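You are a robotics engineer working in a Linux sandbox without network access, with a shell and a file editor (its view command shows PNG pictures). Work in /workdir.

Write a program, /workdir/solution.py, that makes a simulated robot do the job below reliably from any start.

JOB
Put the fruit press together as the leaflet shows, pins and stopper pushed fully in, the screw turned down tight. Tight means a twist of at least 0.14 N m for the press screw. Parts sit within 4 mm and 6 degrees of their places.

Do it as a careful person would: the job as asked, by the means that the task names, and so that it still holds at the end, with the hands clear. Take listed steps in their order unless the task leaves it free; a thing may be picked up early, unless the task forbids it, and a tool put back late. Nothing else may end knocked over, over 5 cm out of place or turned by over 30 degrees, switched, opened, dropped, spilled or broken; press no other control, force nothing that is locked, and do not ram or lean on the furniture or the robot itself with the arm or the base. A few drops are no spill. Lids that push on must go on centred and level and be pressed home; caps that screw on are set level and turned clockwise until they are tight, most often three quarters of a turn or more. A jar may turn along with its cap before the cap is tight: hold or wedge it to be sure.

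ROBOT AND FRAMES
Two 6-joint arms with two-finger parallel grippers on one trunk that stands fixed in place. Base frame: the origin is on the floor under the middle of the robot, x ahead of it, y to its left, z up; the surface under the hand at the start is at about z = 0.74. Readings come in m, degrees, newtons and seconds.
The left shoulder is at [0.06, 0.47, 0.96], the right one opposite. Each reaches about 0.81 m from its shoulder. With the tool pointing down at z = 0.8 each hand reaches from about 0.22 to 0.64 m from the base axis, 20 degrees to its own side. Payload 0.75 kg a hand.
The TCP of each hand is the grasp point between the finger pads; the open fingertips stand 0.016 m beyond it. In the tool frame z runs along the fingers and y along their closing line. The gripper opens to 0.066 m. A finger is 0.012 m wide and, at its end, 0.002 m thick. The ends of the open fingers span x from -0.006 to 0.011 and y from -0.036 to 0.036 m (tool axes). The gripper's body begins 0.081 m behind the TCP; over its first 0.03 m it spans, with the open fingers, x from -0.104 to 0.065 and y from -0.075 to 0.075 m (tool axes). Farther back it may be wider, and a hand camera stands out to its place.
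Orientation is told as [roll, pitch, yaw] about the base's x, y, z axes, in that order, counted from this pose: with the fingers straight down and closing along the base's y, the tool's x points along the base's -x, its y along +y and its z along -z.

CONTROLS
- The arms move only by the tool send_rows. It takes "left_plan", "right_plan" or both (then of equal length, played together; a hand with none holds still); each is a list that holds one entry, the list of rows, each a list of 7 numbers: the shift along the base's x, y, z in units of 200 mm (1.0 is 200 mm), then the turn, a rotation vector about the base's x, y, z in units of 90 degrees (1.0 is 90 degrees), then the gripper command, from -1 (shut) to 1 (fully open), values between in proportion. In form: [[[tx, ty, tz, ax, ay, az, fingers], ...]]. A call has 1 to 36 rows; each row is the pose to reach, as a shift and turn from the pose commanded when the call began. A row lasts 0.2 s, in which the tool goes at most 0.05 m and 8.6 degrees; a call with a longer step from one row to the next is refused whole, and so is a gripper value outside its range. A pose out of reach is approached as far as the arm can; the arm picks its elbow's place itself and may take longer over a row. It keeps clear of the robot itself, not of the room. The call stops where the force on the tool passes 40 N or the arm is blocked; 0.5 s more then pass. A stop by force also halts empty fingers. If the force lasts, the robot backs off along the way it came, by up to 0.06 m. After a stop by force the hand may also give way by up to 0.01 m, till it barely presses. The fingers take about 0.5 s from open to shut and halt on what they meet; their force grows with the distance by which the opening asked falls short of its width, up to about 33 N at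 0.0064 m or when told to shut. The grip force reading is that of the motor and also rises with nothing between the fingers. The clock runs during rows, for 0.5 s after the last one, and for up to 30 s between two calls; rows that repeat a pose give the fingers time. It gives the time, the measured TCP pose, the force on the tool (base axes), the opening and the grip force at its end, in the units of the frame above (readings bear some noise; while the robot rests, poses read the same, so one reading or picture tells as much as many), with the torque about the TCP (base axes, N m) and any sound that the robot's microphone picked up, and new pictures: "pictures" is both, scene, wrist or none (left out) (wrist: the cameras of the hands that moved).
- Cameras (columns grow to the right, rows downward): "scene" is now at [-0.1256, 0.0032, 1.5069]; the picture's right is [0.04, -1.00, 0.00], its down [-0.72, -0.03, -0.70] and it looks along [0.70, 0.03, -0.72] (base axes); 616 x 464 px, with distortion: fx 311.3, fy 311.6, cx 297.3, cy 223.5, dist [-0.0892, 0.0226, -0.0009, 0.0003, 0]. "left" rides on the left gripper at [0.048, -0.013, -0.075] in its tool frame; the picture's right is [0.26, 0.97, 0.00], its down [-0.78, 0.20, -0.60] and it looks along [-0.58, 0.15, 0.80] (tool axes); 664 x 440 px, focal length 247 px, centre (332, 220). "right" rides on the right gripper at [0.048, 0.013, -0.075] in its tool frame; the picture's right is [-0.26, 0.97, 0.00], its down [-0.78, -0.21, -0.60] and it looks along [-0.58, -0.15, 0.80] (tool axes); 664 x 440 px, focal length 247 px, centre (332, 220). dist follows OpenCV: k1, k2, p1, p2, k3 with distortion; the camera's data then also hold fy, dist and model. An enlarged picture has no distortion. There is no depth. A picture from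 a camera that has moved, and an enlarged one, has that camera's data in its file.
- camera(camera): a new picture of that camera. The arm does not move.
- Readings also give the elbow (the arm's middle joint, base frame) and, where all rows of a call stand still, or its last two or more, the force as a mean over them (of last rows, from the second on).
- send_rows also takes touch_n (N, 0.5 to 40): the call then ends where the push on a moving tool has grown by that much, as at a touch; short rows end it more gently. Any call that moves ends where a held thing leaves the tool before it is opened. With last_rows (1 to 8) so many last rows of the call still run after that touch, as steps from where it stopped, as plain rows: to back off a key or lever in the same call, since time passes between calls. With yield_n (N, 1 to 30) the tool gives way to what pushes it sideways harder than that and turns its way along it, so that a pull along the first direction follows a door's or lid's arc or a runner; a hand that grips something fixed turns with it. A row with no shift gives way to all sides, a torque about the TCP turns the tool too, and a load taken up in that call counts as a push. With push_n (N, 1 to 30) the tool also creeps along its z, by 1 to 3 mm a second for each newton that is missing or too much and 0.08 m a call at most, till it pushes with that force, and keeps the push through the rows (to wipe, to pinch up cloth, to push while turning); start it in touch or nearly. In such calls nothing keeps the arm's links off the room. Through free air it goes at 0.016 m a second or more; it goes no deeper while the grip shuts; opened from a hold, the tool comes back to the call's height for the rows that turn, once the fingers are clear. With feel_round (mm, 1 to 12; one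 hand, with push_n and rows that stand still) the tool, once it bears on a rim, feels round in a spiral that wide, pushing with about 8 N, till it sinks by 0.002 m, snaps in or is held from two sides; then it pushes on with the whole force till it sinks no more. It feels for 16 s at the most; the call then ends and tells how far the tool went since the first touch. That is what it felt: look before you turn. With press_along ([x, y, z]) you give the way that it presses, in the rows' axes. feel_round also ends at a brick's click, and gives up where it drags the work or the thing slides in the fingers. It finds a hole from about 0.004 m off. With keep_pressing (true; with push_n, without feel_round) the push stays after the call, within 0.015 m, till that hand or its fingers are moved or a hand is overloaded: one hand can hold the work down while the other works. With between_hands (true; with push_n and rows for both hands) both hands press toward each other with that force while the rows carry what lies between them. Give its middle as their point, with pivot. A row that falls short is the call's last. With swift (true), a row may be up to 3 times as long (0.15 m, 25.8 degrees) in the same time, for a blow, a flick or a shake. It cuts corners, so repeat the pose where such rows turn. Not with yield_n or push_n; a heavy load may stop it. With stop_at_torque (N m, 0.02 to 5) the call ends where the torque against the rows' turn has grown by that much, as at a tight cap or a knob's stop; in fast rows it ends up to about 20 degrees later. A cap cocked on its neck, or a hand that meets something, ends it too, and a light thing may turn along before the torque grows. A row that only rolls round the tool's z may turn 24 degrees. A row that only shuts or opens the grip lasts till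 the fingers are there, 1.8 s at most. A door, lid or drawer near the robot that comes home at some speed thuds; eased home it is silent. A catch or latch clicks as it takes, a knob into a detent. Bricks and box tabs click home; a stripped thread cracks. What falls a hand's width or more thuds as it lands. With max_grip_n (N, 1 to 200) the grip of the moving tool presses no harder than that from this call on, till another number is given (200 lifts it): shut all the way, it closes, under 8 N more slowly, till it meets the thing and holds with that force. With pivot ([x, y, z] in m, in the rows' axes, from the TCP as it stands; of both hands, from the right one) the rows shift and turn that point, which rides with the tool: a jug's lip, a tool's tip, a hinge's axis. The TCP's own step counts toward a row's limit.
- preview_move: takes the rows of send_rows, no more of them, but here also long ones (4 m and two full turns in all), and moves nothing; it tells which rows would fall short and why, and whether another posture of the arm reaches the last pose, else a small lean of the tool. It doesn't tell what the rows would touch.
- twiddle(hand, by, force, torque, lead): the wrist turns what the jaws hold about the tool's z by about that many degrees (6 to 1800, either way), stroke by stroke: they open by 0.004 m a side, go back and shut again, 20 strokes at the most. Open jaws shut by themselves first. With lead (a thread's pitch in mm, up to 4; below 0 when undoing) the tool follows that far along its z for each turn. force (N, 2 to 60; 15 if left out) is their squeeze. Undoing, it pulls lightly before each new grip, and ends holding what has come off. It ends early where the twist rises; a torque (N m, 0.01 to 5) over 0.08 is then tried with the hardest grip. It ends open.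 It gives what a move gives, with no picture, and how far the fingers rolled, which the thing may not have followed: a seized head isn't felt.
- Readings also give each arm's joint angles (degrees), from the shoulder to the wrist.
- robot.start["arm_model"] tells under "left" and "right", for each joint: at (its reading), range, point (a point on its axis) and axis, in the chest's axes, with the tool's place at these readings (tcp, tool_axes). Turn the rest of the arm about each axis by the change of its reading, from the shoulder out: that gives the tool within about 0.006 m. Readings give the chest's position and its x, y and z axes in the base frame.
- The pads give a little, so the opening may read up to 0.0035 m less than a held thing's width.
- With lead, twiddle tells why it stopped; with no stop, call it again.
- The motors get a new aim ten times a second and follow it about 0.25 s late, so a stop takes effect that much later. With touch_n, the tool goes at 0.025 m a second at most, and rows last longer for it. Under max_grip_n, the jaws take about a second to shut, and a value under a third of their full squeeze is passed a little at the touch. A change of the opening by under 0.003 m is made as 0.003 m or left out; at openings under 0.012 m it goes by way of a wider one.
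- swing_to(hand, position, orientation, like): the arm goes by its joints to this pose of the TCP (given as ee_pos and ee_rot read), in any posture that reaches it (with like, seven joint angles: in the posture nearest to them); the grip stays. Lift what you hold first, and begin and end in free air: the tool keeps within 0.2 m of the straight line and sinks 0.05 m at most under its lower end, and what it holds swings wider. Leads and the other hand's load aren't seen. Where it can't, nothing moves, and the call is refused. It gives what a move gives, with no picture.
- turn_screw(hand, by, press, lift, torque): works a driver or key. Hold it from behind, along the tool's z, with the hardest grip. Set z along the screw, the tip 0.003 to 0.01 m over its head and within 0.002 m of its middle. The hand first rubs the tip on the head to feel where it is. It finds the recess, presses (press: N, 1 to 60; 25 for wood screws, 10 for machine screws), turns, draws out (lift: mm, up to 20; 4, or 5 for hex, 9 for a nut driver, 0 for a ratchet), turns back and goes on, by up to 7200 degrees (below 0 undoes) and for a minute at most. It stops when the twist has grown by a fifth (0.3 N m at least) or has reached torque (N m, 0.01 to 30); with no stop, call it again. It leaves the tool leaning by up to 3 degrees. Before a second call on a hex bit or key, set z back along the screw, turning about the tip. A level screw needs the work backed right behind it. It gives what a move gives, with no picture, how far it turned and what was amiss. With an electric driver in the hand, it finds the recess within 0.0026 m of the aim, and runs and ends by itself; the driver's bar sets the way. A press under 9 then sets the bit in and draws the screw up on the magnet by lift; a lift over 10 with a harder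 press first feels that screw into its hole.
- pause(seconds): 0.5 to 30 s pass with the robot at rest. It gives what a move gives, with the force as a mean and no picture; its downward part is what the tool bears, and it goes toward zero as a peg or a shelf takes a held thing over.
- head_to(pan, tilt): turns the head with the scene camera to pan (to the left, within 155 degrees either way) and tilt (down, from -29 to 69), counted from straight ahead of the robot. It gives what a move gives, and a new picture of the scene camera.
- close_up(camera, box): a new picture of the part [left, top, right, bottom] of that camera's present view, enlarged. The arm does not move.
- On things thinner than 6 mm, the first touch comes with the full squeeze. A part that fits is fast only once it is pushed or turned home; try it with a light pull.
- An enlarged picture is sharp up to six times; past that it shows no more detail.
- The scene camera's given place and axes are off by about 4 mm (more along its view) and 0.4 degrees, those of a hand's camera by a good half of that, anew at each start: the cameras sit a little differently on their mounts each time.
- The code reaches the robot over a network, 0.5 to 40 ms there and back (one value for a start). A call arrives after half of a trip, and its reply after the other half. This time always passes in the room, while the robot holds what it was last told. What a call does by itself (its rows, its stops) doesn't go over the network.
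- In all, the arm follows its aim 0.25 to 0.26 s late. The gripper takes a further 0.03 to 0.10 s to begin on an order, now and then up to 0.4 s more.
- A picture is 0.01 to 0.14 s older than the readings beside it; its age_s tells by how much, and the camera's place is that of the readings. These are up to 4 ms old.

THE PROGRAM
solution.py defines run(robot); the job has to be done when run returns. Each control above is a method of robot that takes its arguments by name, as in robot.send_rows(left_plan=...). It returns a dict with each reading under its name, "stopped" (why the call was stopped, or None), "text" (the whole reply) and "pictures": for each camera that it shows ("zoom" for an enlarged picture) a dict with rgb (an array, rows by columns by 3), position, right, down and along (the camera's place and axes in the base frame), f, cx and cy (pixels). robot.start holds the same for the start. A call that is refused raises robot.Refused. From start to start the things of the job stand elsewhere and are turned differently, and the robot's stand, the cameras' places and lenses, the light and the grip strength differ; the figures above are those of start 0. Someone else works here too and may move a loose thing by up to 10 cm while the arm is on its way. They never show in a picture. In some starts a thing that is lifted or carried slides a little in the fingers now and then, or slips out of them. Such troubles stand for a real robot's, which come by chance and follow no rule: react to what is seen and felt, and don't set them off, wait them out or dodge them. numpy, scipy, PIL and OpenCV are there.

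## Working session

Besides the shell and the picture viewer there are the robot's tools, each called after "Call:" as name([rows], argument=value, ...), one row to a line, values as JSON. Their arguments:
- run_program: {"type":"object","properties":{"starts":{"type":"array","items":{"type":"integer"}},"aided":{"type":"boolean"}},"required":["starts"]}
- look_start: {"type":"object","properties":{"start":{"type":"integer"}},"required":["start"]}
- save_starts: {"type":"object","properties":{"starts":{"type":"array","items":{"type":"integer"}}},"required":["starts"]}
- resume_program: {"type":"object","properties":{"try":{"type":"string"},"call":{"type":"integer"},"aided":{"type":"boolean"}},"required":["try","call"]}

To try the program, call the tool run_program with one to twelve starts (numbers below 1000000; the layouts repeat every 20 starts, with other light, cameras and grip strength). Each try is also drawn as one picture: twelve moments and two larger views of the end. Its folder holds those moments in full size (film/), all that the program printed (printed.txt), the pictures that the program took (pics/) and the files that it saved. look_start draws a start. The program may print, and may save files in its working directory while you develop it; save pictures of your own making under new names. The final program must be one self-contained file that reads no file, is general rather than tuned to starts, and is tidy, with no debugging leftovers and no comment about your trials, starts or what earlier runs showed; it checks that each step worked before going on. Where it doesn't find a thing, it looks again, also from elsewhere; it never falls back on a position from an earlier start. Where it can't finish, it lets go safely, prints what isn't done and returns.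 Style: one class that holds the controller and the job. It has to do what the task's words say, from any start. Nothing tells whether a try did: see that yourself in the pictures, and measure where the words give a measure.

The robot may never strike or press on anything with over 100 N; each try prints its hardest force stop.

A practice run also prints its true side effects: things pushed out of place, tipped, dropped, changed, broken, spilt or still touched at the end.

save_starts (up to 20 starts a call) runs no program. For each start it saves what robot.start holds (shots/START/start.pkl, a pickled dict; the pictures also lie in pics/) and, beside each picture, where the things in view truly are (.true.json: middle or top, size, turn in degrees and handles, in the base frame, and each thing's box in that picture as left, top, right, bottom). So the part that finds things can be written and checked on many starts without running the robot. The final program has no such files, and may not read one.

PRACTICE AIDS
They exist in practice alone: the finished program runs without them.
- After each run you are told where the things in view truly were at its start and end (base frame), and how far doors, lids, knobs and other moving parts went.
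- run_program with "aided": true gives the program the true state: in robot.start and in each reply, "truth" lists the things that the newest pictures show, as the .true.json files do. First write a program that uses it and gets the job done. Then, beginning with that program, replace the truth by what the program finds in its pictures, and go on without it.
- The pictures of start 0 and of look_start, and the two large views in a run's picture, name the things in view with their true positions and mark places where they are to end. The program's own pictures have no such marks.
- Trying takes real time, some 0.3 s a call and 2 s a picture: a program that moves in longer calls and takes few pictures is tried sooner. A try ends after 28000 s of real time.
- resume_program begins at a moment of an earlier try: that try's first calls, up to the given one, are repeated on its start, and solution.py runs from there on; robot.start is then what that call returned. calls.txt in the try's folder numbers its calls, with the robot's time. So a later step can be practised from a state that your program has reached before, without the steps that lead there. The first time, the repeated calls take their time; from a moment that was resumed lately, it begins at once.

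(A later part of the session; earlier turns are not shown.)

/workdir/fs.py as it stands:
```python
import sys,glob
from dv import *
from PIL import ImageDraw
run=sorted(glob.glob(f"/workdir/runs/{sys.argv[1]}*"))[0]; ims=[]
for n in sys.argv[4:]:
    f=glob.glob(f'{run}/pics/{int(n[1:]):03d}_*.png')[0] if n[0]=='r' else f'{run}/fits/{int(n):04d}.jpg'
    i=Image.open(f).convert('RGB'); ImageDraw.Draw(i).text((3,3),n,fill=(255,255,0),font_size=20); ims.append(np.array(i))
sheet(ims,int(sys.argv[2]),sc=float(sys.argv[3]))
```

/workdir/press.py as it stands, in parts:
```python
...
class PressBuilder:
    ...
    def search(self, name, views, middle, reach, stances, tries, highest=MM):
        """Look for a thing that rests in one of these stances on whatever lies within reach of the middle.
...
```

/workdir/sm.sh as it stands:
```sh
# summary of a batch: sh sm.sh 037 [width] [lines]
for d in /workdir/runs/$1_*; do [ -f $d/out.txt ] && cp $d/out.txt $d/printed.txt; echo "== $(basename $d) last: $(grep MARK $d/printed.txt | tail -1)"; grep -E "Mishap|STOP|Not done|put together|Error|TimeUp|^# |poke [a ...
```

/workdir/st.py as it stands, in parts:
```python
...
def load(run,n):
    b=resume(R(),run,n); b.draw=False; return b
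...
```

```bash
cd /workdir && sh sm.sh 047 >/dev/null; sed -n '/>> stave 6/,$p' runs/047_start40/out.txt | grep -v -E "watch|slid 0" | cut -c1-175 | head -120
```

```text
197 >> stave 6 left 10.057 [-17.2   -0.   114.81] [ 0.77  0.   -0.64] 1.8
202   sight stave 6 all 0.86 part 0.96/88 hand [-1.2 -0.2 -0.6  0.1 -0.3 -0.1] part [ 0.3 -0.3 -0.1  0.1 -0.2 -0.1] w 51.9
208   sight stave 6 all 0.86 part 0.92/86 hand [-0.3 -0.2 -0.   0.  -0.3  0. ] part [-0.2  0.8  1.   0.5  0.2 -0.1] w 38.1
208 leave 9.892
# 209 STOP stopped in row 6 (left hand): the held thing left the tool; the commanded pose is now the measured one
Mishap: the stave 6 has slipped out of the fingers.
== MARK mishap 209 t 366.3 cpu 129
214 glance trunk 0.00/0 stave 6 0.00/1 leaflet 0.00/0
218 stock stave 6 0.145 162.728
224 match stave 6 0.366 [0.58 0.29 0.81] [ 0.64 -0.46 -0.62]
229 recognise stave 6 0.284 55.184 0.12/72 0.47/72 0.22/47 [0.58 0.29 0.81] [ 0.65 -0.44 -0.62]
229 match stave 6 0.255 [0.6  0.31 0.8 ] [ 0.51 -0.73 -0.46]
229 match stave 6 0.251 [0.61 0.31 0.8 ] [ 0.41 -0.82 -0.41]
234 match stave 6 0.445 [0.65 0.3  0.76] [0.98 0.07 0.19]
239 recognise stave 6 0.404 67.404 0.16/64 0.63/71 0.23/31 [0.76 0.31 0.79] [-0.97 -0.07 -0.22]
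239 match stave 6 0.437 [0.59 0.36 0.76] [ 0.05 -1.   -0.06]
244 recognise stave 6 0.301 78.926 0.38/81 0.22/90 0.29/87 [0.59 0.36 0.76] [ 0.   -1.   -0.05]
244 match stave 6 0.431 [0.58 0.24 0.76] [-0.03  1.    0.04]
249 recognise stave 6 0.297 79.0 0.08/83 0.29/89 0.46/90 [0.58 0.24 0.76] [-0.02  1.    0.04]
254 match stave 6 0.716 [0.77 0.3  0.81] [-0.82  0.05 -0.57]
259 recognise stave 6 0.818 130.096 0.76/67 0.90/47 0.71/41 [0.68 0.31 0.75] [ 0.8  -0.05  0.59]
== MARK ready 259 t 481.1 cpu 266
259 >> stave 6 left 8.443 [-13.4   0.   80. ] [ 1.  0. -0.] 2.0
264   sight stave 6 all 0.85 part 0.92/116 hand [-0.8 -0.3 -0.  -0.1  0.   0.1] part [-0.   0.1  0.   0.2  0.1  0.2] w 56.1
271   sight stave 6 all 0.90 part 0.90/80 hand [ 0.2 -0.2  0.  -0.  -0.1  0. ] part [ 0.5  0.7 -0.5  0.9 -0.9 -0.2] w 38.1
271 leave 5.921
275   sight stave 6 all 0.81 part 0.88/118 hand [-0.4 -0.5 -0.1 -0.   0.1  0. ] part [-0.7 -0.7  0.  -0.3  0.4  0.5] w 38.1
279   sight stave 6 all 0.82 part 0.86/112 hand [-0.3 -0.  -0.  -0.   0.2 -0. ] part [-0.9 -0.1 -0.  -0.1  0.5 -0. ] w 38.1
280 settled True [ 0.3 -0.3  3.7 -0.1 -0.  -0.2]
281 pressed [-0.1 -0.3 -2.7 -0.1  0.1  0.1]
282 pressed [ 0.1  0.3 -5.6 -0.1  0.1  0.1]
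285   sight stave 6 all 0.80 part 0.88/106 hand [ 0.1 -0.4 -0.1  0.1  0.1 -0.1] part [-1.1 -0.2  0.   0.2  0.8 -0.2] w 38.1
285 in 6.0 [-1.   0.2 -5.6  0.   0.9 -0.1]
288 >> stave 6 left 10.517 [-17.2   -0.   114.81] [ 0.77  0.   -0.64] 1.8
292   sight stave 6 all 0.78 part 0.93/78 hand [ 0.2 -0.4 -0.1  0.1  0.1  0.1] part [ 0.5  0.2 -0.2 -0.1  0.2  0.1] w 51.9
298   sight stave 6 all 0.83 part 0.92/79 hand [-0.2 -0.2  0.1  0.  -0.1 -0. ] part [-0.6 -0.1  1.  -0.   0.5 -0.3] w 38.1
298 leave 8.275
303   sight stave 6 all 0.79 part 0.79/122 hand [ 0.6 -0.3 -0.2  0.1  0.2  0. ] part [-4.1  1.6 -0.2  0.9  2.3  0.2] w 38.1
307   sight stave 6 all 0.82 part 0.87/120 hand [ 0.2  0.   0.1 -0.  -0.   0.1] part [0.1 0.2 0.2 0.  0.  0.2] w 38.1
310 settled False [ 0.7  0.9  2.9 -0.2 -0.5  0.3]
311 pressed [-0.8 -0.2 -4.2 -0.  -0.1 -0.1]
312 slid 1 [ 1.   0.1 -4.8 -0.3 -0.3  0.3]
317   sight stave 6 all 0.78 part 0.79/101 hand [ 0.2 -0.  -0.4 -0.  -0.  -0.1] part [ 0.7 -0.5 -0.  -0.3 -0.3 -0.3] w 38.1
317 in 7.0 [ 0.6  0.3 -8.7 -0.3 -0.4  0. ]
323 << seat stave 6 left share 0.71 short -0.5 aside 0.8 lean 0.1
== MARK stave 6 323 t 589.8 cpu 302
323 >> stave 0 left 0.319 [ -2.5   0.  108. ] [ 0.    0.77 -0.64] 0.0
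327   sight stave 0 all 0.88 part 0.89/99 hand [-0.2  0.4  0.1  0.1  0.   0. ] part [-0.1 -0.   0.1  0.1 -0.  -0.2] w 25.8
# 332 STOP stopped in row 3 (left hand): the held thing left the tool; the commanded pose is now the measured one
Mishap: the fingers have missed the stave 0.
== MARK mishap 336 t 617.8 cpu 305
340 glance trunk 0.00/0 stave 3 0.28/61 stave 7 0.52/72 leaflet 0.00/0
344 stock stave 3 0.847 166.369
347 stock stave 0 0.923 161.599
== MARK ready 347 t 625.5 cpu 308
347 >> stave 0 left 0.42 [ -2.5   0.  108. ] [ 0.    0.77 -0.64] 0.3
350   sight stave 0 all 0.82 part 0.83/95 hand [ 0.3  0.  -0.1 -0.   0.   0. ] part [ 0.1  0.   0.  -0.1  0.2 -0.3] w 26.1
Mishap: the fingers have missed the stave 0.
== MARK mishap 357 t 648.8 cpu 310
361 glance trunk 0.00/0 stave 7 0.49/72 leaflet 0.00/0
365 stock stave 7 0.735 210.303
368 stock stave 0 0.915 160.591
== MARK ready 368 t 655.9 cpu 313
368 >> stave 0 left 0.665 [ -2.5   0.  108. ] [ 0.    0.64 -0.77] 0.0
371   sight stave 0 all 0.88 part 0.90/103 hand [-0.3  0.3 -0.1  0.1  0.  -0. ] part [-0.1 -0.1 -0.1 -0.1  0.  -0.4] w 26.1
# 376 STOP stopped in row 3 (left hand): the held thing left the tool; the commanded pose is now the measured one
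Mishap: the fingers have missed the stave 0.
== MARK mishap 380 t 684.0 cpu 316
384 glance trunk 0.00/0 leaflet 0.00/0
388 stock stave 0 0.913 161.593
== MARK ready 388 t 691.5 cpu 317
388 >> stave 0 left 0.605 [ -2.5   0.  112. ] [ 0.    0.77 -0.64] 0.5
391   sight stave 0 all 0.84 part 0.84/89 hand [-0.2  0.1 -0.1  0.   0.1  0. ] part [-0.1 -0.1 -0.2 -0.1  0.2 -0.5] w 26.1
400 slid 1 [-0.6  1.2  8.9  0.3 -0.3  0.3]
403 slid 1 [-2.7  0.8 20.1  0.3  0.4  0.4]
404 slid 2 [-1.5  1.  22.  -0.  -0.   0. ]
407   sight stave 0 all 0.86 part 0.90/83 hand [-0.2 -0.1  0.   0.  -0.  -0.2] part [ 0.7 -0.4  0.  -0.2 -0.6 -0.8] w 8.4
407 leave 0.214
411   sight stave 0 all 0.81 part 0.80/144 hand [ 0.5 -0.8  0.2 -0.  -0.   0. ] part [-0.1 -0.1  0.8  0.4  0.4  0.3] w 8.4
415   sight stave 0 all 0.82 part 0.68/141 hand [ 0.1  0.   0.1  0.2 -0.  -0.1] part [ 0.2  0.7  0.2  0.3 -0.  -0.2] w 8.4
418 settled False [ 1.3  0.1  0.3 -0.3 -1.8  0.3]
419 pressed [ 0.2  0.2 -9.   0.4 -0.9  0.1]
422   sight stave 0 all 0.81 part 0.63/117 hand [ 0.3  0.1 -0.1 -0.1  0.   0.1] part [-1.2 -0.  -0.3 -0.1  0.8 -0. ] w 8.4
422 in 10.0 [-1.   0.2 -9.3  0.3 -0.1  0.1]
427 << seat stave 0 left share 0.68 short -0.2 aside 0.8 lean 0.3
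== MARK stave 0 427 t 751.9 cpu 329
427 >> stave 4 left 3.51 [ -2.5   0.  108. ] [ 0.    0.5  -0.87] 0.3
430   sight stave 4 all 0.80 part 0.85/135 hand [-0.4 -0.3 -0.1  0.1 -0.1 -0. ] part [-0.  -0.2 -0.2  0.2 -0.  -0.2] w 26.4
Mishap: the fingers have missed the stave 4.
== MARK mishap 435 t 772.1 cpu 331
439 glance trunk 0.00/0 stave 4 0.17/103 leaflet 0.00/0
443 stock stave 4 0.103 157.312
449 match stave 4 0.906 [0.72 0.45 0.75] [-0.06 -1.    0.01]
454 recognise stave 4 0.801 190.681 0.81/89 0.82/98 0.66/47 [0.72 0.45 0.75] [-0.05 -1.    0.  ]
== MARK ready 454 t 800.2 cpu 346
Mishap: no grasp serves for the stave 4.
== MARK mishap 454 t 800.2 cpu 349
458 glance trunk 0.00/0 leaflet 0.00/0
== MARK ready 458 t 811.8 cpu 350
Mishap: no grasp serves for the stave 4.
== MARK mishap 458 t 811.8 cpu 354
461 glance trunk 0.00/0 leaflet 0.00/0
== MARK ready 461 t 811.8 cpu 355
Mishap: no grasp serves for the stave 4.
== MARK mishap 461 t 811.8 cpu 359
464 glance trunk 0.00/0 leaflet 0.00/0
== MARK ready 464 t 811.8 cpu 359
Mishap: no grasp serves for the stave 4.
== MARK mishap 464 t 811.8 cpu 363
467 glance trunk 0.00/0 leaflet 0.00/0
== MARK ready 467 t 811.8 cpu 364
Mishap: no grasp serves for the stave 4.
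== MARK mishap 467 t 811.8 cpu 367
470 glance trunk 0.00/0 leaflet 0.00/0
== MARK ready 470 t 811.8 cpu 368
Mishap: no grasp serves for the stave 4.
== MARK mishap 470 t 811.8 cpu 371
473 glance trunk 0.00/0 leaflet 0.00/0
== MARK ready 473 t 811.8 cpu 372
Mishap: no grasp serves for the stave 4.
```

View /workdir/runs/047_start40/film.png

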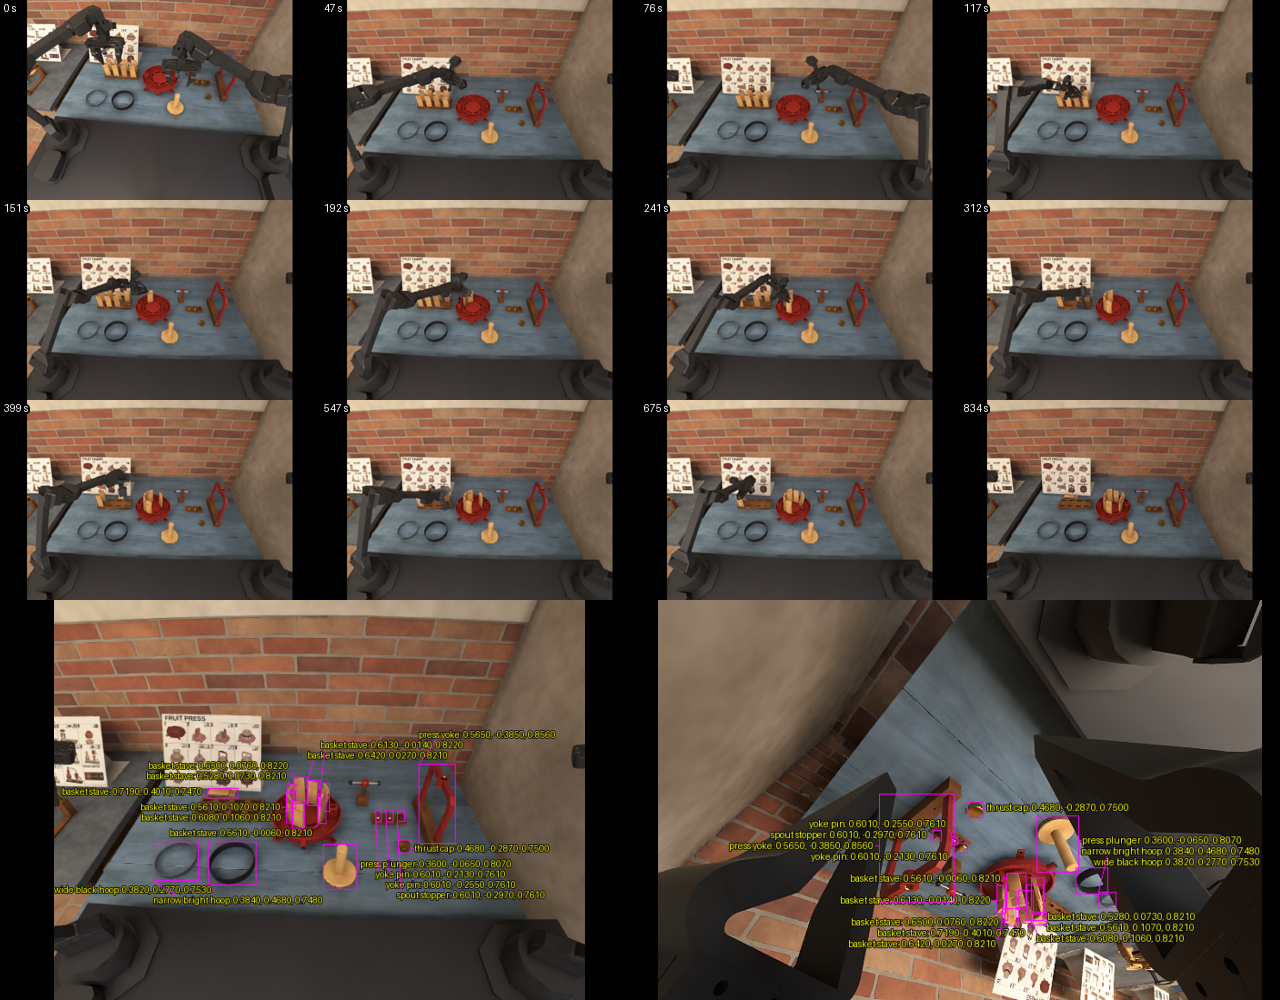

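```bash
cd /workdir && python - <<'E'
import pickle,re
log=pickle.load(open('runs/047_start40/log.pkl','rb'))
calls={int(l.split()[0]):l for l in open('runs/047_start40/calls.txt')}
for n,k,t in log:
    if 328<=n<=336 or 351<=n<=357 or 392<=n<=400 or 431<=n<=435:
        g=lambda key:(re.search(key+r': ([^\n]*)',t) or [0,''])[1]
        print(n,k,g('time_s'),g('left_ee_pos'),g('left_ft_force'),g('left_gripper_width'),g('left_finger_force'),t.split('\n')[0][:90] if 'stop' in t else '')
print(log[331][2][:900])
E
grep -h "^[0-9]* *sight stave" runs/047_start*/out.txt | awk '{print $NF}' | sort -n | uniq -c | head -20
```

```text
328 send_rows 605.5 [0.5981, 0.4375, 0.8517] [6.7, -2.0, -1.4] 0.0258 0.1 
329 send_rows 606.8 [0.5983, 0.4375, 0.853] [-6.6, 1.5, -1.5] 0.0258 0.0 
330 send_rows 608.2 [0.5986, 0.4371, 0.8539] [11.4, -4.3, -0.3] 0.0258 0.0 
331 send_rows 609.5 [0.597, 0.4374, 0.8504] [7.8, -3.4, -2.6] 0.0258 0.1 
332 send_rows 611.2 [0.5974, 0.4377, 0.8509] [-3.6, 2.0, 0.0] 0.0132 22.6 time_s: 611.2
333 send_rows 612.8 [0.5981, 0.4375, 0.8507] [-6.8, 3.7, -1.6] 0.0129 22.4 
334 send_rows 613.9 [0.5981, 0.4375, 0.8508] [-7.4, 3.9, -0.2] 0.0129 23.9 
335 send_rows 615.7 [0.5983, 0.4374, 0.8509] [-5.2, 2.1, 0.1] 0.0261 0.1 
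336 send_rows 617.8 [0.5958, 0.4456, 0.8833] [8.8, -2.8, 0.0] 0.0261 0.0 
351 send_rows 639.5 [0.5959, 0.4379, 0.849] [-1.3, 0.4, -1.0] 0.0261 0.1 
352 send_rows 640.9 [0.5967, 0.4377, 0.8493] [11.2, -4.7, -1.2] 0.0261 0.0 
353 send_rows 642.2 [0.5967, 0.4378, 0.8494] [10.5, -4.3, -0.6] 0.0261 0.1 
354 send_rows 643.6 [0.5967, 0.4378, 0.8495] [9.7, -3.4, -2.0] 0.0261 0.0 
355 send_rows 644.9 [0.5965, 0.4389, 0.848] [14.7, -5.3, 0.3] 0.0141 0.2 
356 send_rows 646.6 [0.5962, 0.4378, 0.8491] [8.6, -3.6, -0.7] 0.0141 0.0 
357 send_rows 648.8 [0.593, 0.4555, 0.8771] [0.2, 1.0, -1.2] 0.0141 0.1 
392 send_rows 705.7 [0.5975, 0.4365, 0.8516] [8.5, -3.6, -0.4] 0.0261 0.1 
393 send_rows 707.0 [0.5965, 0.438, 0.8534] [2.7, -0.4, -0.6] 0.0261 0.1 
394 send_rows 708.4 [0.5967, 0.4381, 0.8526] [7.8, -3.1, -1.4] 0.0261 0.1 
395 send_rows 709.7 [0.5969, 0.4378, 0.8548] [-6.8, 2.7, 0.0] 0.0261 0.0 
396 send_rows 711.0 [0.597, 0.4378, 0.8549] [-7.2, 2.4, -1.0] 0.0132 0.0 
397 send_rows 712.6 [0.5976, 0.4367, 0.8569] [7.8, -2.9, -0.1] 0.0132 0.0 
398 send_rows 713.9 [0.5976, 0.4368, 0.8566] [9.8, -4.9, 2.0] 0.0084 23.9 
399 send_rows 715.9 [0.5965, 0.4375, 0.8616] [8.3, -1.9, -1.1] 0.0084 23.9 
400 send_rows 717.6 [0.5964, 0.4374, 0.8655] [12.3, -4.2, -0.1] 0.0084 23.6 
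431 send_rows 764.5 [0.6543, 0.4384, 0.8456] [-0.4, 0.4, -1.2] 0.0264 0.1 
432 send_rows 765.9 [0.6525, 0.4407, 0.8373] [18.7, -3.8, -2.5] 0.0264 0.1 
433 send_rows 767.3 [0.6527, 0.4408, 0.8371] [22.0, -5.7, -1.6] 0.0141 1.2 
434 send_rows 769.8 [0.6547, 0.4395, 0.8486] [-12.5, 2.9, -1.5] 0.0138 1.3 
435 send_rows 772.1 [0.6525, 0.4739, 0.8592] [-0.9, 1.0, -2.3] 0.0132 0.0 
time_s: 611.2
left_ee_pos: [0.5974, 0.4377, 0.8509]
left_ee_rot: [0.1, -51.6, 88.3]
left_ft_force: [-3.6, 2.0, 0.0]
left_mean force: [0.97, -0.03, -1.57]
left_ft_torque: [0.09, -0.04, 0.11]
left_gripper_width: 0.0132
left_finger_force: 22.6
left_joint angles: [19.5, 56.5, 0.0, 53.1, -48.1, 91.1, 116.2]
left_elbow: [0.327, 0.3758, 1.0758]
right_ee_pos: [0.2527, -0.5668, 1.1221]
right_ee_rot: [-4.4, -0.3, 62.8]
right_ft_force: [-0.5, 0.2, 0.0]
right_mean force: [0.03, -0.19, -0.1]
right_ft_torque: [-0.03, 0.0, 0.01]
right_gripper_width: 0.066
right_finger_force: 0.0
right_joint angles: [-27.0, -28.6, 0.0, 105.2, 0.3, 99.0, -89.7]
right_elbow: [-0.021, -0.429, 1.2519]
left joints allow a turn about the tool's z of: [290.0, -60.0]
chest position: [-0.0, 0.0001, 0.96]
chest axes: [[1.0, 0.0, -0.0001], [0.0, 1.0, 0.0], [0.0001, 0.0, 1.0]]
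head pan, tilt: [2.0, 42.1]
stopped in row 3 (left hand
     23 0.0
      3 7.0
      2 7.2
      3 7.7
      3 7.8
     12 7.9
     12 8.0
     21 8.1
     33 8.2
     68 8.3
     33 8.4
      3 8.6
      3 25.7
      2 25.8
      5 25.9
     10 26.0
     17 26.1
     10 26.2
      1 26.3
      4 26.4
```

```bash
cd /workdir && python - <<'E'
import pickle,numpy as np
np.set_printoptions(precision=2,suppress=True,linewidth=200)
for m in pickle.load(open('runs/047_start40/moves.pkl','rb')):
    if 324<=m['n']<=331 or 348<=m['n']<=356 or 428<=m['n']<=435 or 300<=m['n']<=310 or 260<=m['n']<=266:
        print(m['n'],len(m['path']),'goal',m['path'][-1],'step',m['path'][-1]-m['q0'],'miss',m['q']-m['path'][-1],'trim',m['trim'] if m['n'] in(325,349,429,324,348,428) else '')
E
python fs.py 047_start40 3 0.9 326 327 349 350 429 430
```

```text
261 15 goal [-17.25  50.25  64.33  23.93  26.43 -29.53] step [   9.      3.47    9.96  -44.88  -24.75 -126.  ] miss [ 0.23 -0.15  0.03 -0.71  0.1   0.82] trim 
265 6 goal [-16.52  59.48  51.98  21.02  29.2  -25.77] step [  0.49   9.38 -12.38  -2.19   2.67   2.94] miss [ 0.2  -0.13  0.11 -0.69 -0.2   0.56] trim 
266 1 goal [-16.52  59.35  52.1   20.73  29.34 -25.55] step [-0.19  0.    0.    0.39  0.34 -0.34] miss [ 0.12 -0.02  0.17 -0.81 -0.36  0.64] trim 
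300 37 goal [-42.48  51.94  49.03  30.36  33.35 143.44] step [-14.71  15.66 -35.18 -32.99   9.2   40.62] miss [-0.24 -0.26  0.85  1.08 -0.56 -1.26] trim 
304 3 goal [-42.67  52.34  53.78  38.61  27.23 134.96] step [ 0.05  0.66  3.9   7.17 -5.55 -7.21] miss [ 0.01 -0.15  0.38  1.2  -0.03 -1.2 ] trim 
308 1 goal [-42.66  52.19  54.16  38.94  26.86 134.65] step [ 0.    0.    0.   -0.87 -0.35  0.89] miss [-0.01 -0.05 -0.04  0.87 -0.02 -0.84] trim 
309 1 goal [-42.67  52.33  54.13  39.11  26.84 134.41] step [ 0.    0.19  0.   -0.7   0.    0.61] miss [-0.02 -0.2   0.36  1.11 -0.29 -1.21] trim 
310 1 goal [-42.7   52.13  54.49  39.55  26.55 134.13] step [ 0.    0.    0.   -0.67  0.    0.93] miss [ 0.01 -0.01  0.29  1.01 -0.17 -1.17] trim 
325 33 goal [ -18.7    52.8    51.63   48.48   94.36 -111.86] step [  25.2     8.63  -15.21    0.59   69.87 -236.15] miss [ 0.05 -0.53  0.93 -0.59 -0.51 -0.03] trim [-0.06 -0.16  0.49  0.48 -0.05 -0.45]
328 5 goal [ -19.49   56.81   51.67   48.2    92.06 -115.28] step [-0.84  4.55 -0.89  0.31 -1.78 -3.39] miss [ 0.13 -0.18  0.8  -0.49 -0.73  0.02] trim 
329 1 goal [ -19.47   56.63   51.97   48.17   91.85 -115.26] step [-0.12  0.   -0.5   0.45  0.51  0.  ] miss [ 0.12 -0.04  0.32 -0.44 -0.36  0.1 ] trim 
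330 1 goal [ -19.55   56.59   52.29   48.5    91.66 -115.58] step [-0.2   0.    0.    0.78  0.18 -0.42] miss [ 0.08 -0.02  0.03 -0.45 -0.18 -0.03] trim 
331 1 goal [ -19.55   56.57   52.33   48.49   91.61 -115.62] step [-0.08  0.    0.    0.44  0.13  0.  ] miss [ 0.06  0.02  0.73 -0.44 -0.43 -0.01] trim 
348 30 goal [-17.89  52.52  52.89  48.91  93.5   67.68] step [-48.57  81.03 -53.65  50.95  -8.44 -24.09] miss [-0.1   0.02  1.32 -0.38 -1.25 -0.75] trim [ 0.02 -0.29  0.67  0.31 -0.23 -0.39]
351 4 goal [-19.45  56.88  51.45  48.25  92.48  64.83] step [-1.47  4.34 -2.75 -0.27  0.23 -2.1 ] miss [-0.02 -0.32  1.92 -0.26 -1.37 -0.86] trim 
352 1 goal [-19.47  56.57  52.05  48.31  92.02  64.63] step [ 0.    0.   -1.33  0.31  0.92  0.65] miss [ 0.01 -0.    1.21 -0.34 -1.   -0.62] trim 
353 1 goal [-19.46  56.57  52.03  48.27  92.05  64.64] step [ 0.    0.   -1.22  0.3   1.03  0.64] miss [ 0.01 -0.02  1.24 -0.29 -1.05 -0.7 ] trim 
354 1 goal [-19.45  56.55  52.06  48.25  92.02  64.64] step [ 0.    0.   -1.22  0.28  1.01  0.69] miss [-0.   -0.01  1.22 -0.28 -1.01 -0.69] trim 
356 3 goal [-19.44  56.9   51.42  48.25  92.49  64.85] step [ 0.02  0.4  -2.46 -0.19  1.89  1.14] miss [-0.02 -0.33  1.88 -0.3  -1.44 -0.76] trim 
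428 25 goal [-9.63 57.49 37.64 31.67 84.49 80.55] step [ 42.79  14.8  -33.67 -25.47  53.56 149.8 ] miss [ 0.06 -1.31  3.95 -0.1  -2.81 -0.94] trim [ 0.09 -0.24  1.15  0.16 -0.69 -0.62]
431 5 goal [-12.97  61.46  33.55  31.57  86.13  77.68] step [-3.41  5.28 -8.04  0.01  4.46 -1.94] miss [-0.14 -1.37  4.41  0.07 -2.78 -0.96] trim 
432 1 goal [-12.97  60.08  36.24  31.64  84.29  77.04] step [ 0.14  0.   -1.72  0.    0.94  0.32] miss [ 0.09 -0.04  3.33 -0.08 -2.11 -0.69] trim 
434 7 goal [-12.99  61.41  33.67  31.6   86.07  77.62] step [-0.12  1.43 -6.09  0.01  4.12  1.25] miss [ 0.07 -1.44  3.86 -0.26 -2.39 -0.63] trim 
435 5 goal [-9.55 56.34 40.88 31.38 82.24 80.06] step [ 3.37 -3.63  3.35  0.04 -1.45  3.07] miss [-0.02 -0.83  3.26 -0.01 -2.43 -0.47] trim 
```

View /workdir/tmp/m.png

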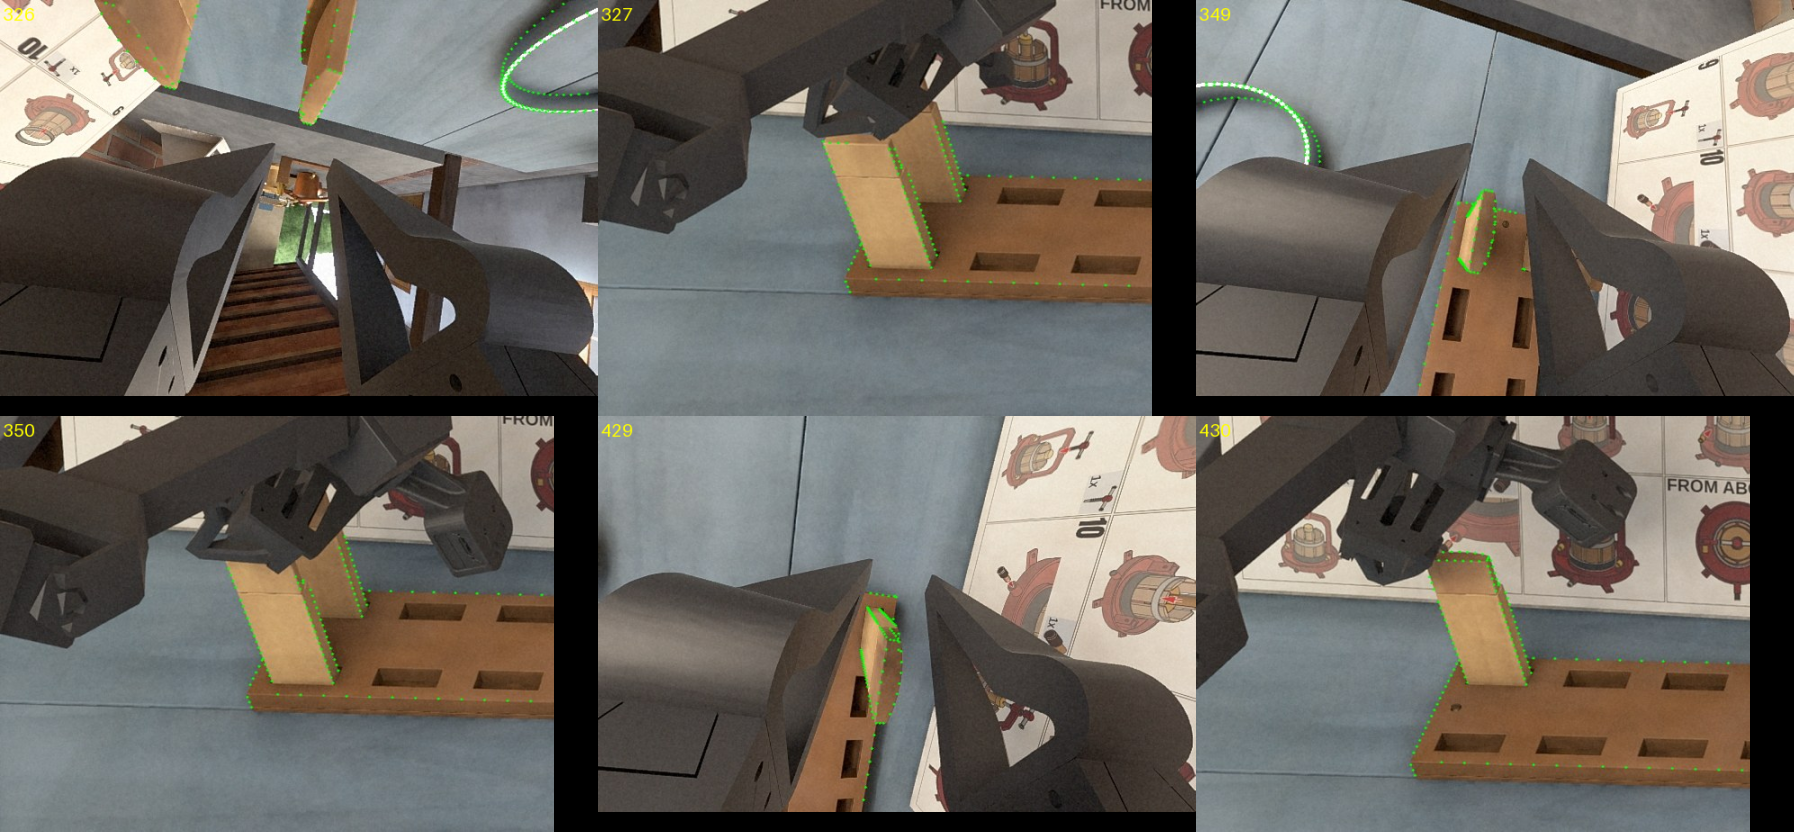

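```bash
cd /workdir && grep -v watch runs/047_start43/out.txt | grep -B8 -A6 "stopped on its way" | cut -c1-170; echo; grep -v watch runs/047_start49/out.txt | grep -B8 -A22 "cannot be put" | cut -c1-170; echo; grep -v -E "watch|slid 0" runs/047_start64/out.txt | grep -B2 -A34 "has slipped" | cut -c1-170
```

```text
735 screw 0.69 0.69 [  4.61   0.74 205.9 ] 28.474 yoke [-0.57  0.33 23.86] 1.7
742 screw 0.68 0.68 [  4.44   0.72 201.79] 34.278 yoke [-0.85  0.33 23.88] 1.765
749 screw 0.69 0.68 [  4.4    0.9  197.63] 31.693 yoke [-0.53  0.25 24.06] 1.657
756 screw 0.66 0.69 [  4.2    1.07 193.46] 29.821 yoke [-0.43  0.25 24.07] 1.588
763 screw 0.64 0.73 [ -0.6    0.97 189.47] 22.731 yoke [-1.42  0.14 23.63] 0.414
770 screw 0.66 0.75 [  3.19   0.67 185.79] 35.405 yoke [-0.89  0.15 23.9 ] 1.544
773 step 2 42.244 [-4.8  2.9 -2.7]
774 step 2 32.497 [ 3.5 -0.7 -0.7]
Mishap: the left arm was stopped on its way.
== MARK mishap 776 t 1397.2 cpu 394
780 glance trunk 0.00/0 screw 0.40/28 pin 0 0.26/40 leaflet 0.00/0
785 stock screw 0.617 196.822
788 stock pin 0 0.669 99.161
== MARK ready 788 t 1403.4 cpu 398
791 screw 0.66 0.65 [  3.51   0.68 181.92] 32.184 yoke [-0.34  0.16 23.85] 1.385

== MARK stave 5 107 t 197.3 cpu 78
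107 >> stave 1 left 6.944 [ -2.5   0.  108. ] [ 0.    0.77 -0.64] 0.3
110   sight stave 1 all 0.86 part 0.88/85 hand [-3.2  0.9 -3.3  0.   0.1  0.1] part [-0.  -0.   0.1  0.   0.1  0.3] w 26.1
113 slid 0 [-1.5  0.6  5.6  0.1  0.4  0. ]
114 slid 0 [ 2.8  0.4 21.5  0.  -0.8  0.1]
115 slid 0 [ 2.  -0.4 32.  -0.2 -0.8 -0. ]
117   sight stave 1 all 0.86 part 0.86/61 hand [-1.3  0.3 -0.4 -0.1 -0.   0.1] part [ -8.6  12.9 -13.3   8.4   4.2  -4.3] w 7.2
117 leave inf
Mishap: the stave 1 cannot be put in its place as it is held.
== MARK mishap 117 t 217.3 cpu 85
118 slid 0 [ 2.3 -0.1 15.5 -0.2 -0.7  0.1]
119 slid 0 [ 2.9 -0.1 30.3 -0.1 -0.7 -0.2]
121   sight stave 1 all 0.87 part 0.87/60 hand [-0.4  0.1 -0.6  0.   0.1  0. ] part [-0.1  0.5 -1.1  0.  -0.1  0.2] w 7.2
121 leave 0.0
126   sight stave 1 all 0.83 part 0.82/176 hand [-2.8  1.8 -1.6  0.   0.1 -0.1] part [-3.6  1.4 -1.4 -0.2  0.3 -0.1] w 7.0
130   sight stave 1 all 0.82 part 0.85/156 hand [ 0.1 -0.  -0.2 -0.1 -0.   0. ] part [ 0.2  0.1 -0.2 -0.  -0.1  0.3] w 7.0
131 settled True [-0.2  0.2  2.6  0.1  0.2  0.3]
132 pressed [-1.6  0.5 -5.7  0.2  0.4  0.2]
133 slid 0 [ -0.1   0.1 -10.8   0.1  -0.1   0.1]
136   sight stave 1 all 0.83 part 0.88/127 hand [-0.2  0.  -0.2  0.1  0.  -0. ] part [ 0.1  0.4 -0.1  0.2 -0.2  0.4] w 7.0
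136 in 11.6 [ -0.    0.5 -10.9   0.3  -0.2   0.5]
142 glance trunk 0.00/0 leaflet 0.00/0
146 stock stave 1 0.826 153.271
== MARK ready 146 t 251.9 cpu 92
146 >> stave 1 left 9.713 [ -2.5   0.  112. ] [ 0.    0.77 -0.64] 0.8
149   sight stave 1 all 0.81 part 0.80/151 hand [-1.5  1.1 -1.4 -0.  -0.  -0.2] part [ 0.5  0.3 -0.1  0.1 -0.1 -0.5] w 26.1
152 slid 0 [ 2.1  0.6 13.9  0.1 -0.5  0.1]
153 slid 0 [ 2.4  0.3 30.8  0.2 -0.8  0. ]
155   sight stave 1 all 0.83 part 0.84/98 hand [-0.4  0.2 -0.  -0.1 -0.   0. ] part [ 0.6 -0.  -0.7 -0.3 -0.3 -0.6] w 7.9
155 leave 9.679
159   sight stave 1 all 0.83 part 0.75/203 hand [-4.  -0.  -0.8  0.3 -0.5  0.3] part [-3.5 -0.5 -0.2 -1.1  0.5 -2.8] w 7.7

173   sight stave 7 all 0.83 part 0.93/80 hand [ 0.3  0.8 -0.2 -0.1 -0.2 -0. ] part [ 0.3 -0.1 -0.1  0.1 -0.1 -0. ] w 52.0
# 177 STOP stopped in row 6 (left hand): the held thing left the tool; the commanded pose is now the measured one
Mishap: the stave 7 has slipped out of the fingers.
== MARK mishap 177 t 317.5 cpu 114
182 glance trunk 0.00/0 stave 7 0.46/147 leaflet 0.00/0
186 stock stave 7 0.515 150.34
== MARK ready 186 t 326.2 cpu 115
186 >> stave 7 left 2.697 [ -9.12   0.   119.28] [ 0.77  0.   -0.64] 1.0
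189   sight stave 7 all 0.74 part 0.65/76 hand [ 0.5 -0.2 -0.1  0.1  0.1 -0.1] part [ 0.3 -0.   0.2 -1.   3.2  0.3] w 52.0
Mishap: the fingers have missed the stave 7.
== MARK mishap 195 t 352.4 cpu 124
199 glance trunk 0.00/0 stave 7 0.57/142 leaflet 0.00/0
203 stock stave 7 0.425 216.754
211 recognise stave 7 0.796 141.249 0.85/64 0.84/55 0.60/54 [0.67 0.25 0.74] [0. 0. 1.]
== MARK ready 211 t 368.5 cpu 130
211 >> stave 6 left 3.179 [ -9.12   0.   119.28] [ 0.77  0.   -0.64] 1.0
215   sight stave 6 all 0.89 part 0.93/89 hand [ 0.2 -0.3  0.5 -0.  -0.1 -0.1] part [-0.2 -0.1 -0.1  0.1  0.   0.4] w 52.0
224   sight stave 6 all 0.79 part 0.90/79 hand [ 0.8 -0.4  0.3  0.   0.3 -0.2] part [-0.  -0.3  0.4  0.1  0.1  0.4] w 37.8
224 leave 2.066
228   sight stave 6 all 0.81 part 0.85/189 hand [ 0.2 -0.9 -1.   0.1  0.1 -0.1] part [-0.4  0.  -0.9  0.2  0.2 -0.9] w 37.8
232   sight stave 6 all 0.82 part 0.92/173 hand [-0.   0.  -0.4 -0.1  0.  -0. ] part [-0.2  0.  -0.4 -0.   0.1 -0.1] w 37.8
235 settled False [ 0.8  0.5  7.6 -0.1  0.1 -0.5]
236 pressed [ 0.   0.9 -5.7  0.3  0.4  0.3]
238 slid 1 [ 0.8 -0.4 -5.7 -0.  -0.   0. ]
243   sight stave 6 all 0.79 part 0.86/163 hand [-0.2 -0.2 -0.   0.1 -0.   0. ] part [-0.1 -0.4 -0.1 -0.1 -0.  -0. ] w 37.8
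243 in 10.0 [  0.3   0.5 -10.2  -0.    0.1   0.1]
248 << seat stave 6 left share 0.82 short -0.2 aside 0.4 lean 0.1
== MARK stave 6 248 t 429.3 cpu 150
248 >> stave 7 left 9.739 [-10.78   0.   122.47] [ 0.77  0.   -0.64] 1.5
252   sight stave 7 all 0.85 part 0.92/138 hand [ 0.4  0.1  0.  -0.  -0.  -0.1] part [ 0.8  0.5 -0.   0.1 -0.3  0. ] w 51.7
261   sight stave 7 all 0.86 part 0.93/88 hand [ 0.5 -0.2  0.4 -0.1  0.2 -0. ] part [-0.7 -1.6  0.7 -0.9  0.7  0.4] w 37.8
261 leave 19.384
265   sight stave 7 all 0.81 part 0.84/128 hand [-0.1 -0.6 -1.1  0.  -0.1  0.2] part [ 0.  -0.5 -1.  -0.1 -0.4  0.3] w 37.8
269   sight stave 7 all 0.77 part 0.89/119 hand [-0.1  0.   0.1 -0.   0.1 -0. ] part [-0.2 -0.1  0.2 -0.1 -0.1 -0.2] w 37.8
272 settled False [ 0.9  0.9  4.3 -0.1 -0.  -0.1]
273 pressed [ 0.9 -1.   0.1 -0.2 -0.1 -0.1]
274 pressed [-0.4  0.7 -6.2  0.2  0.2  0.3]
```

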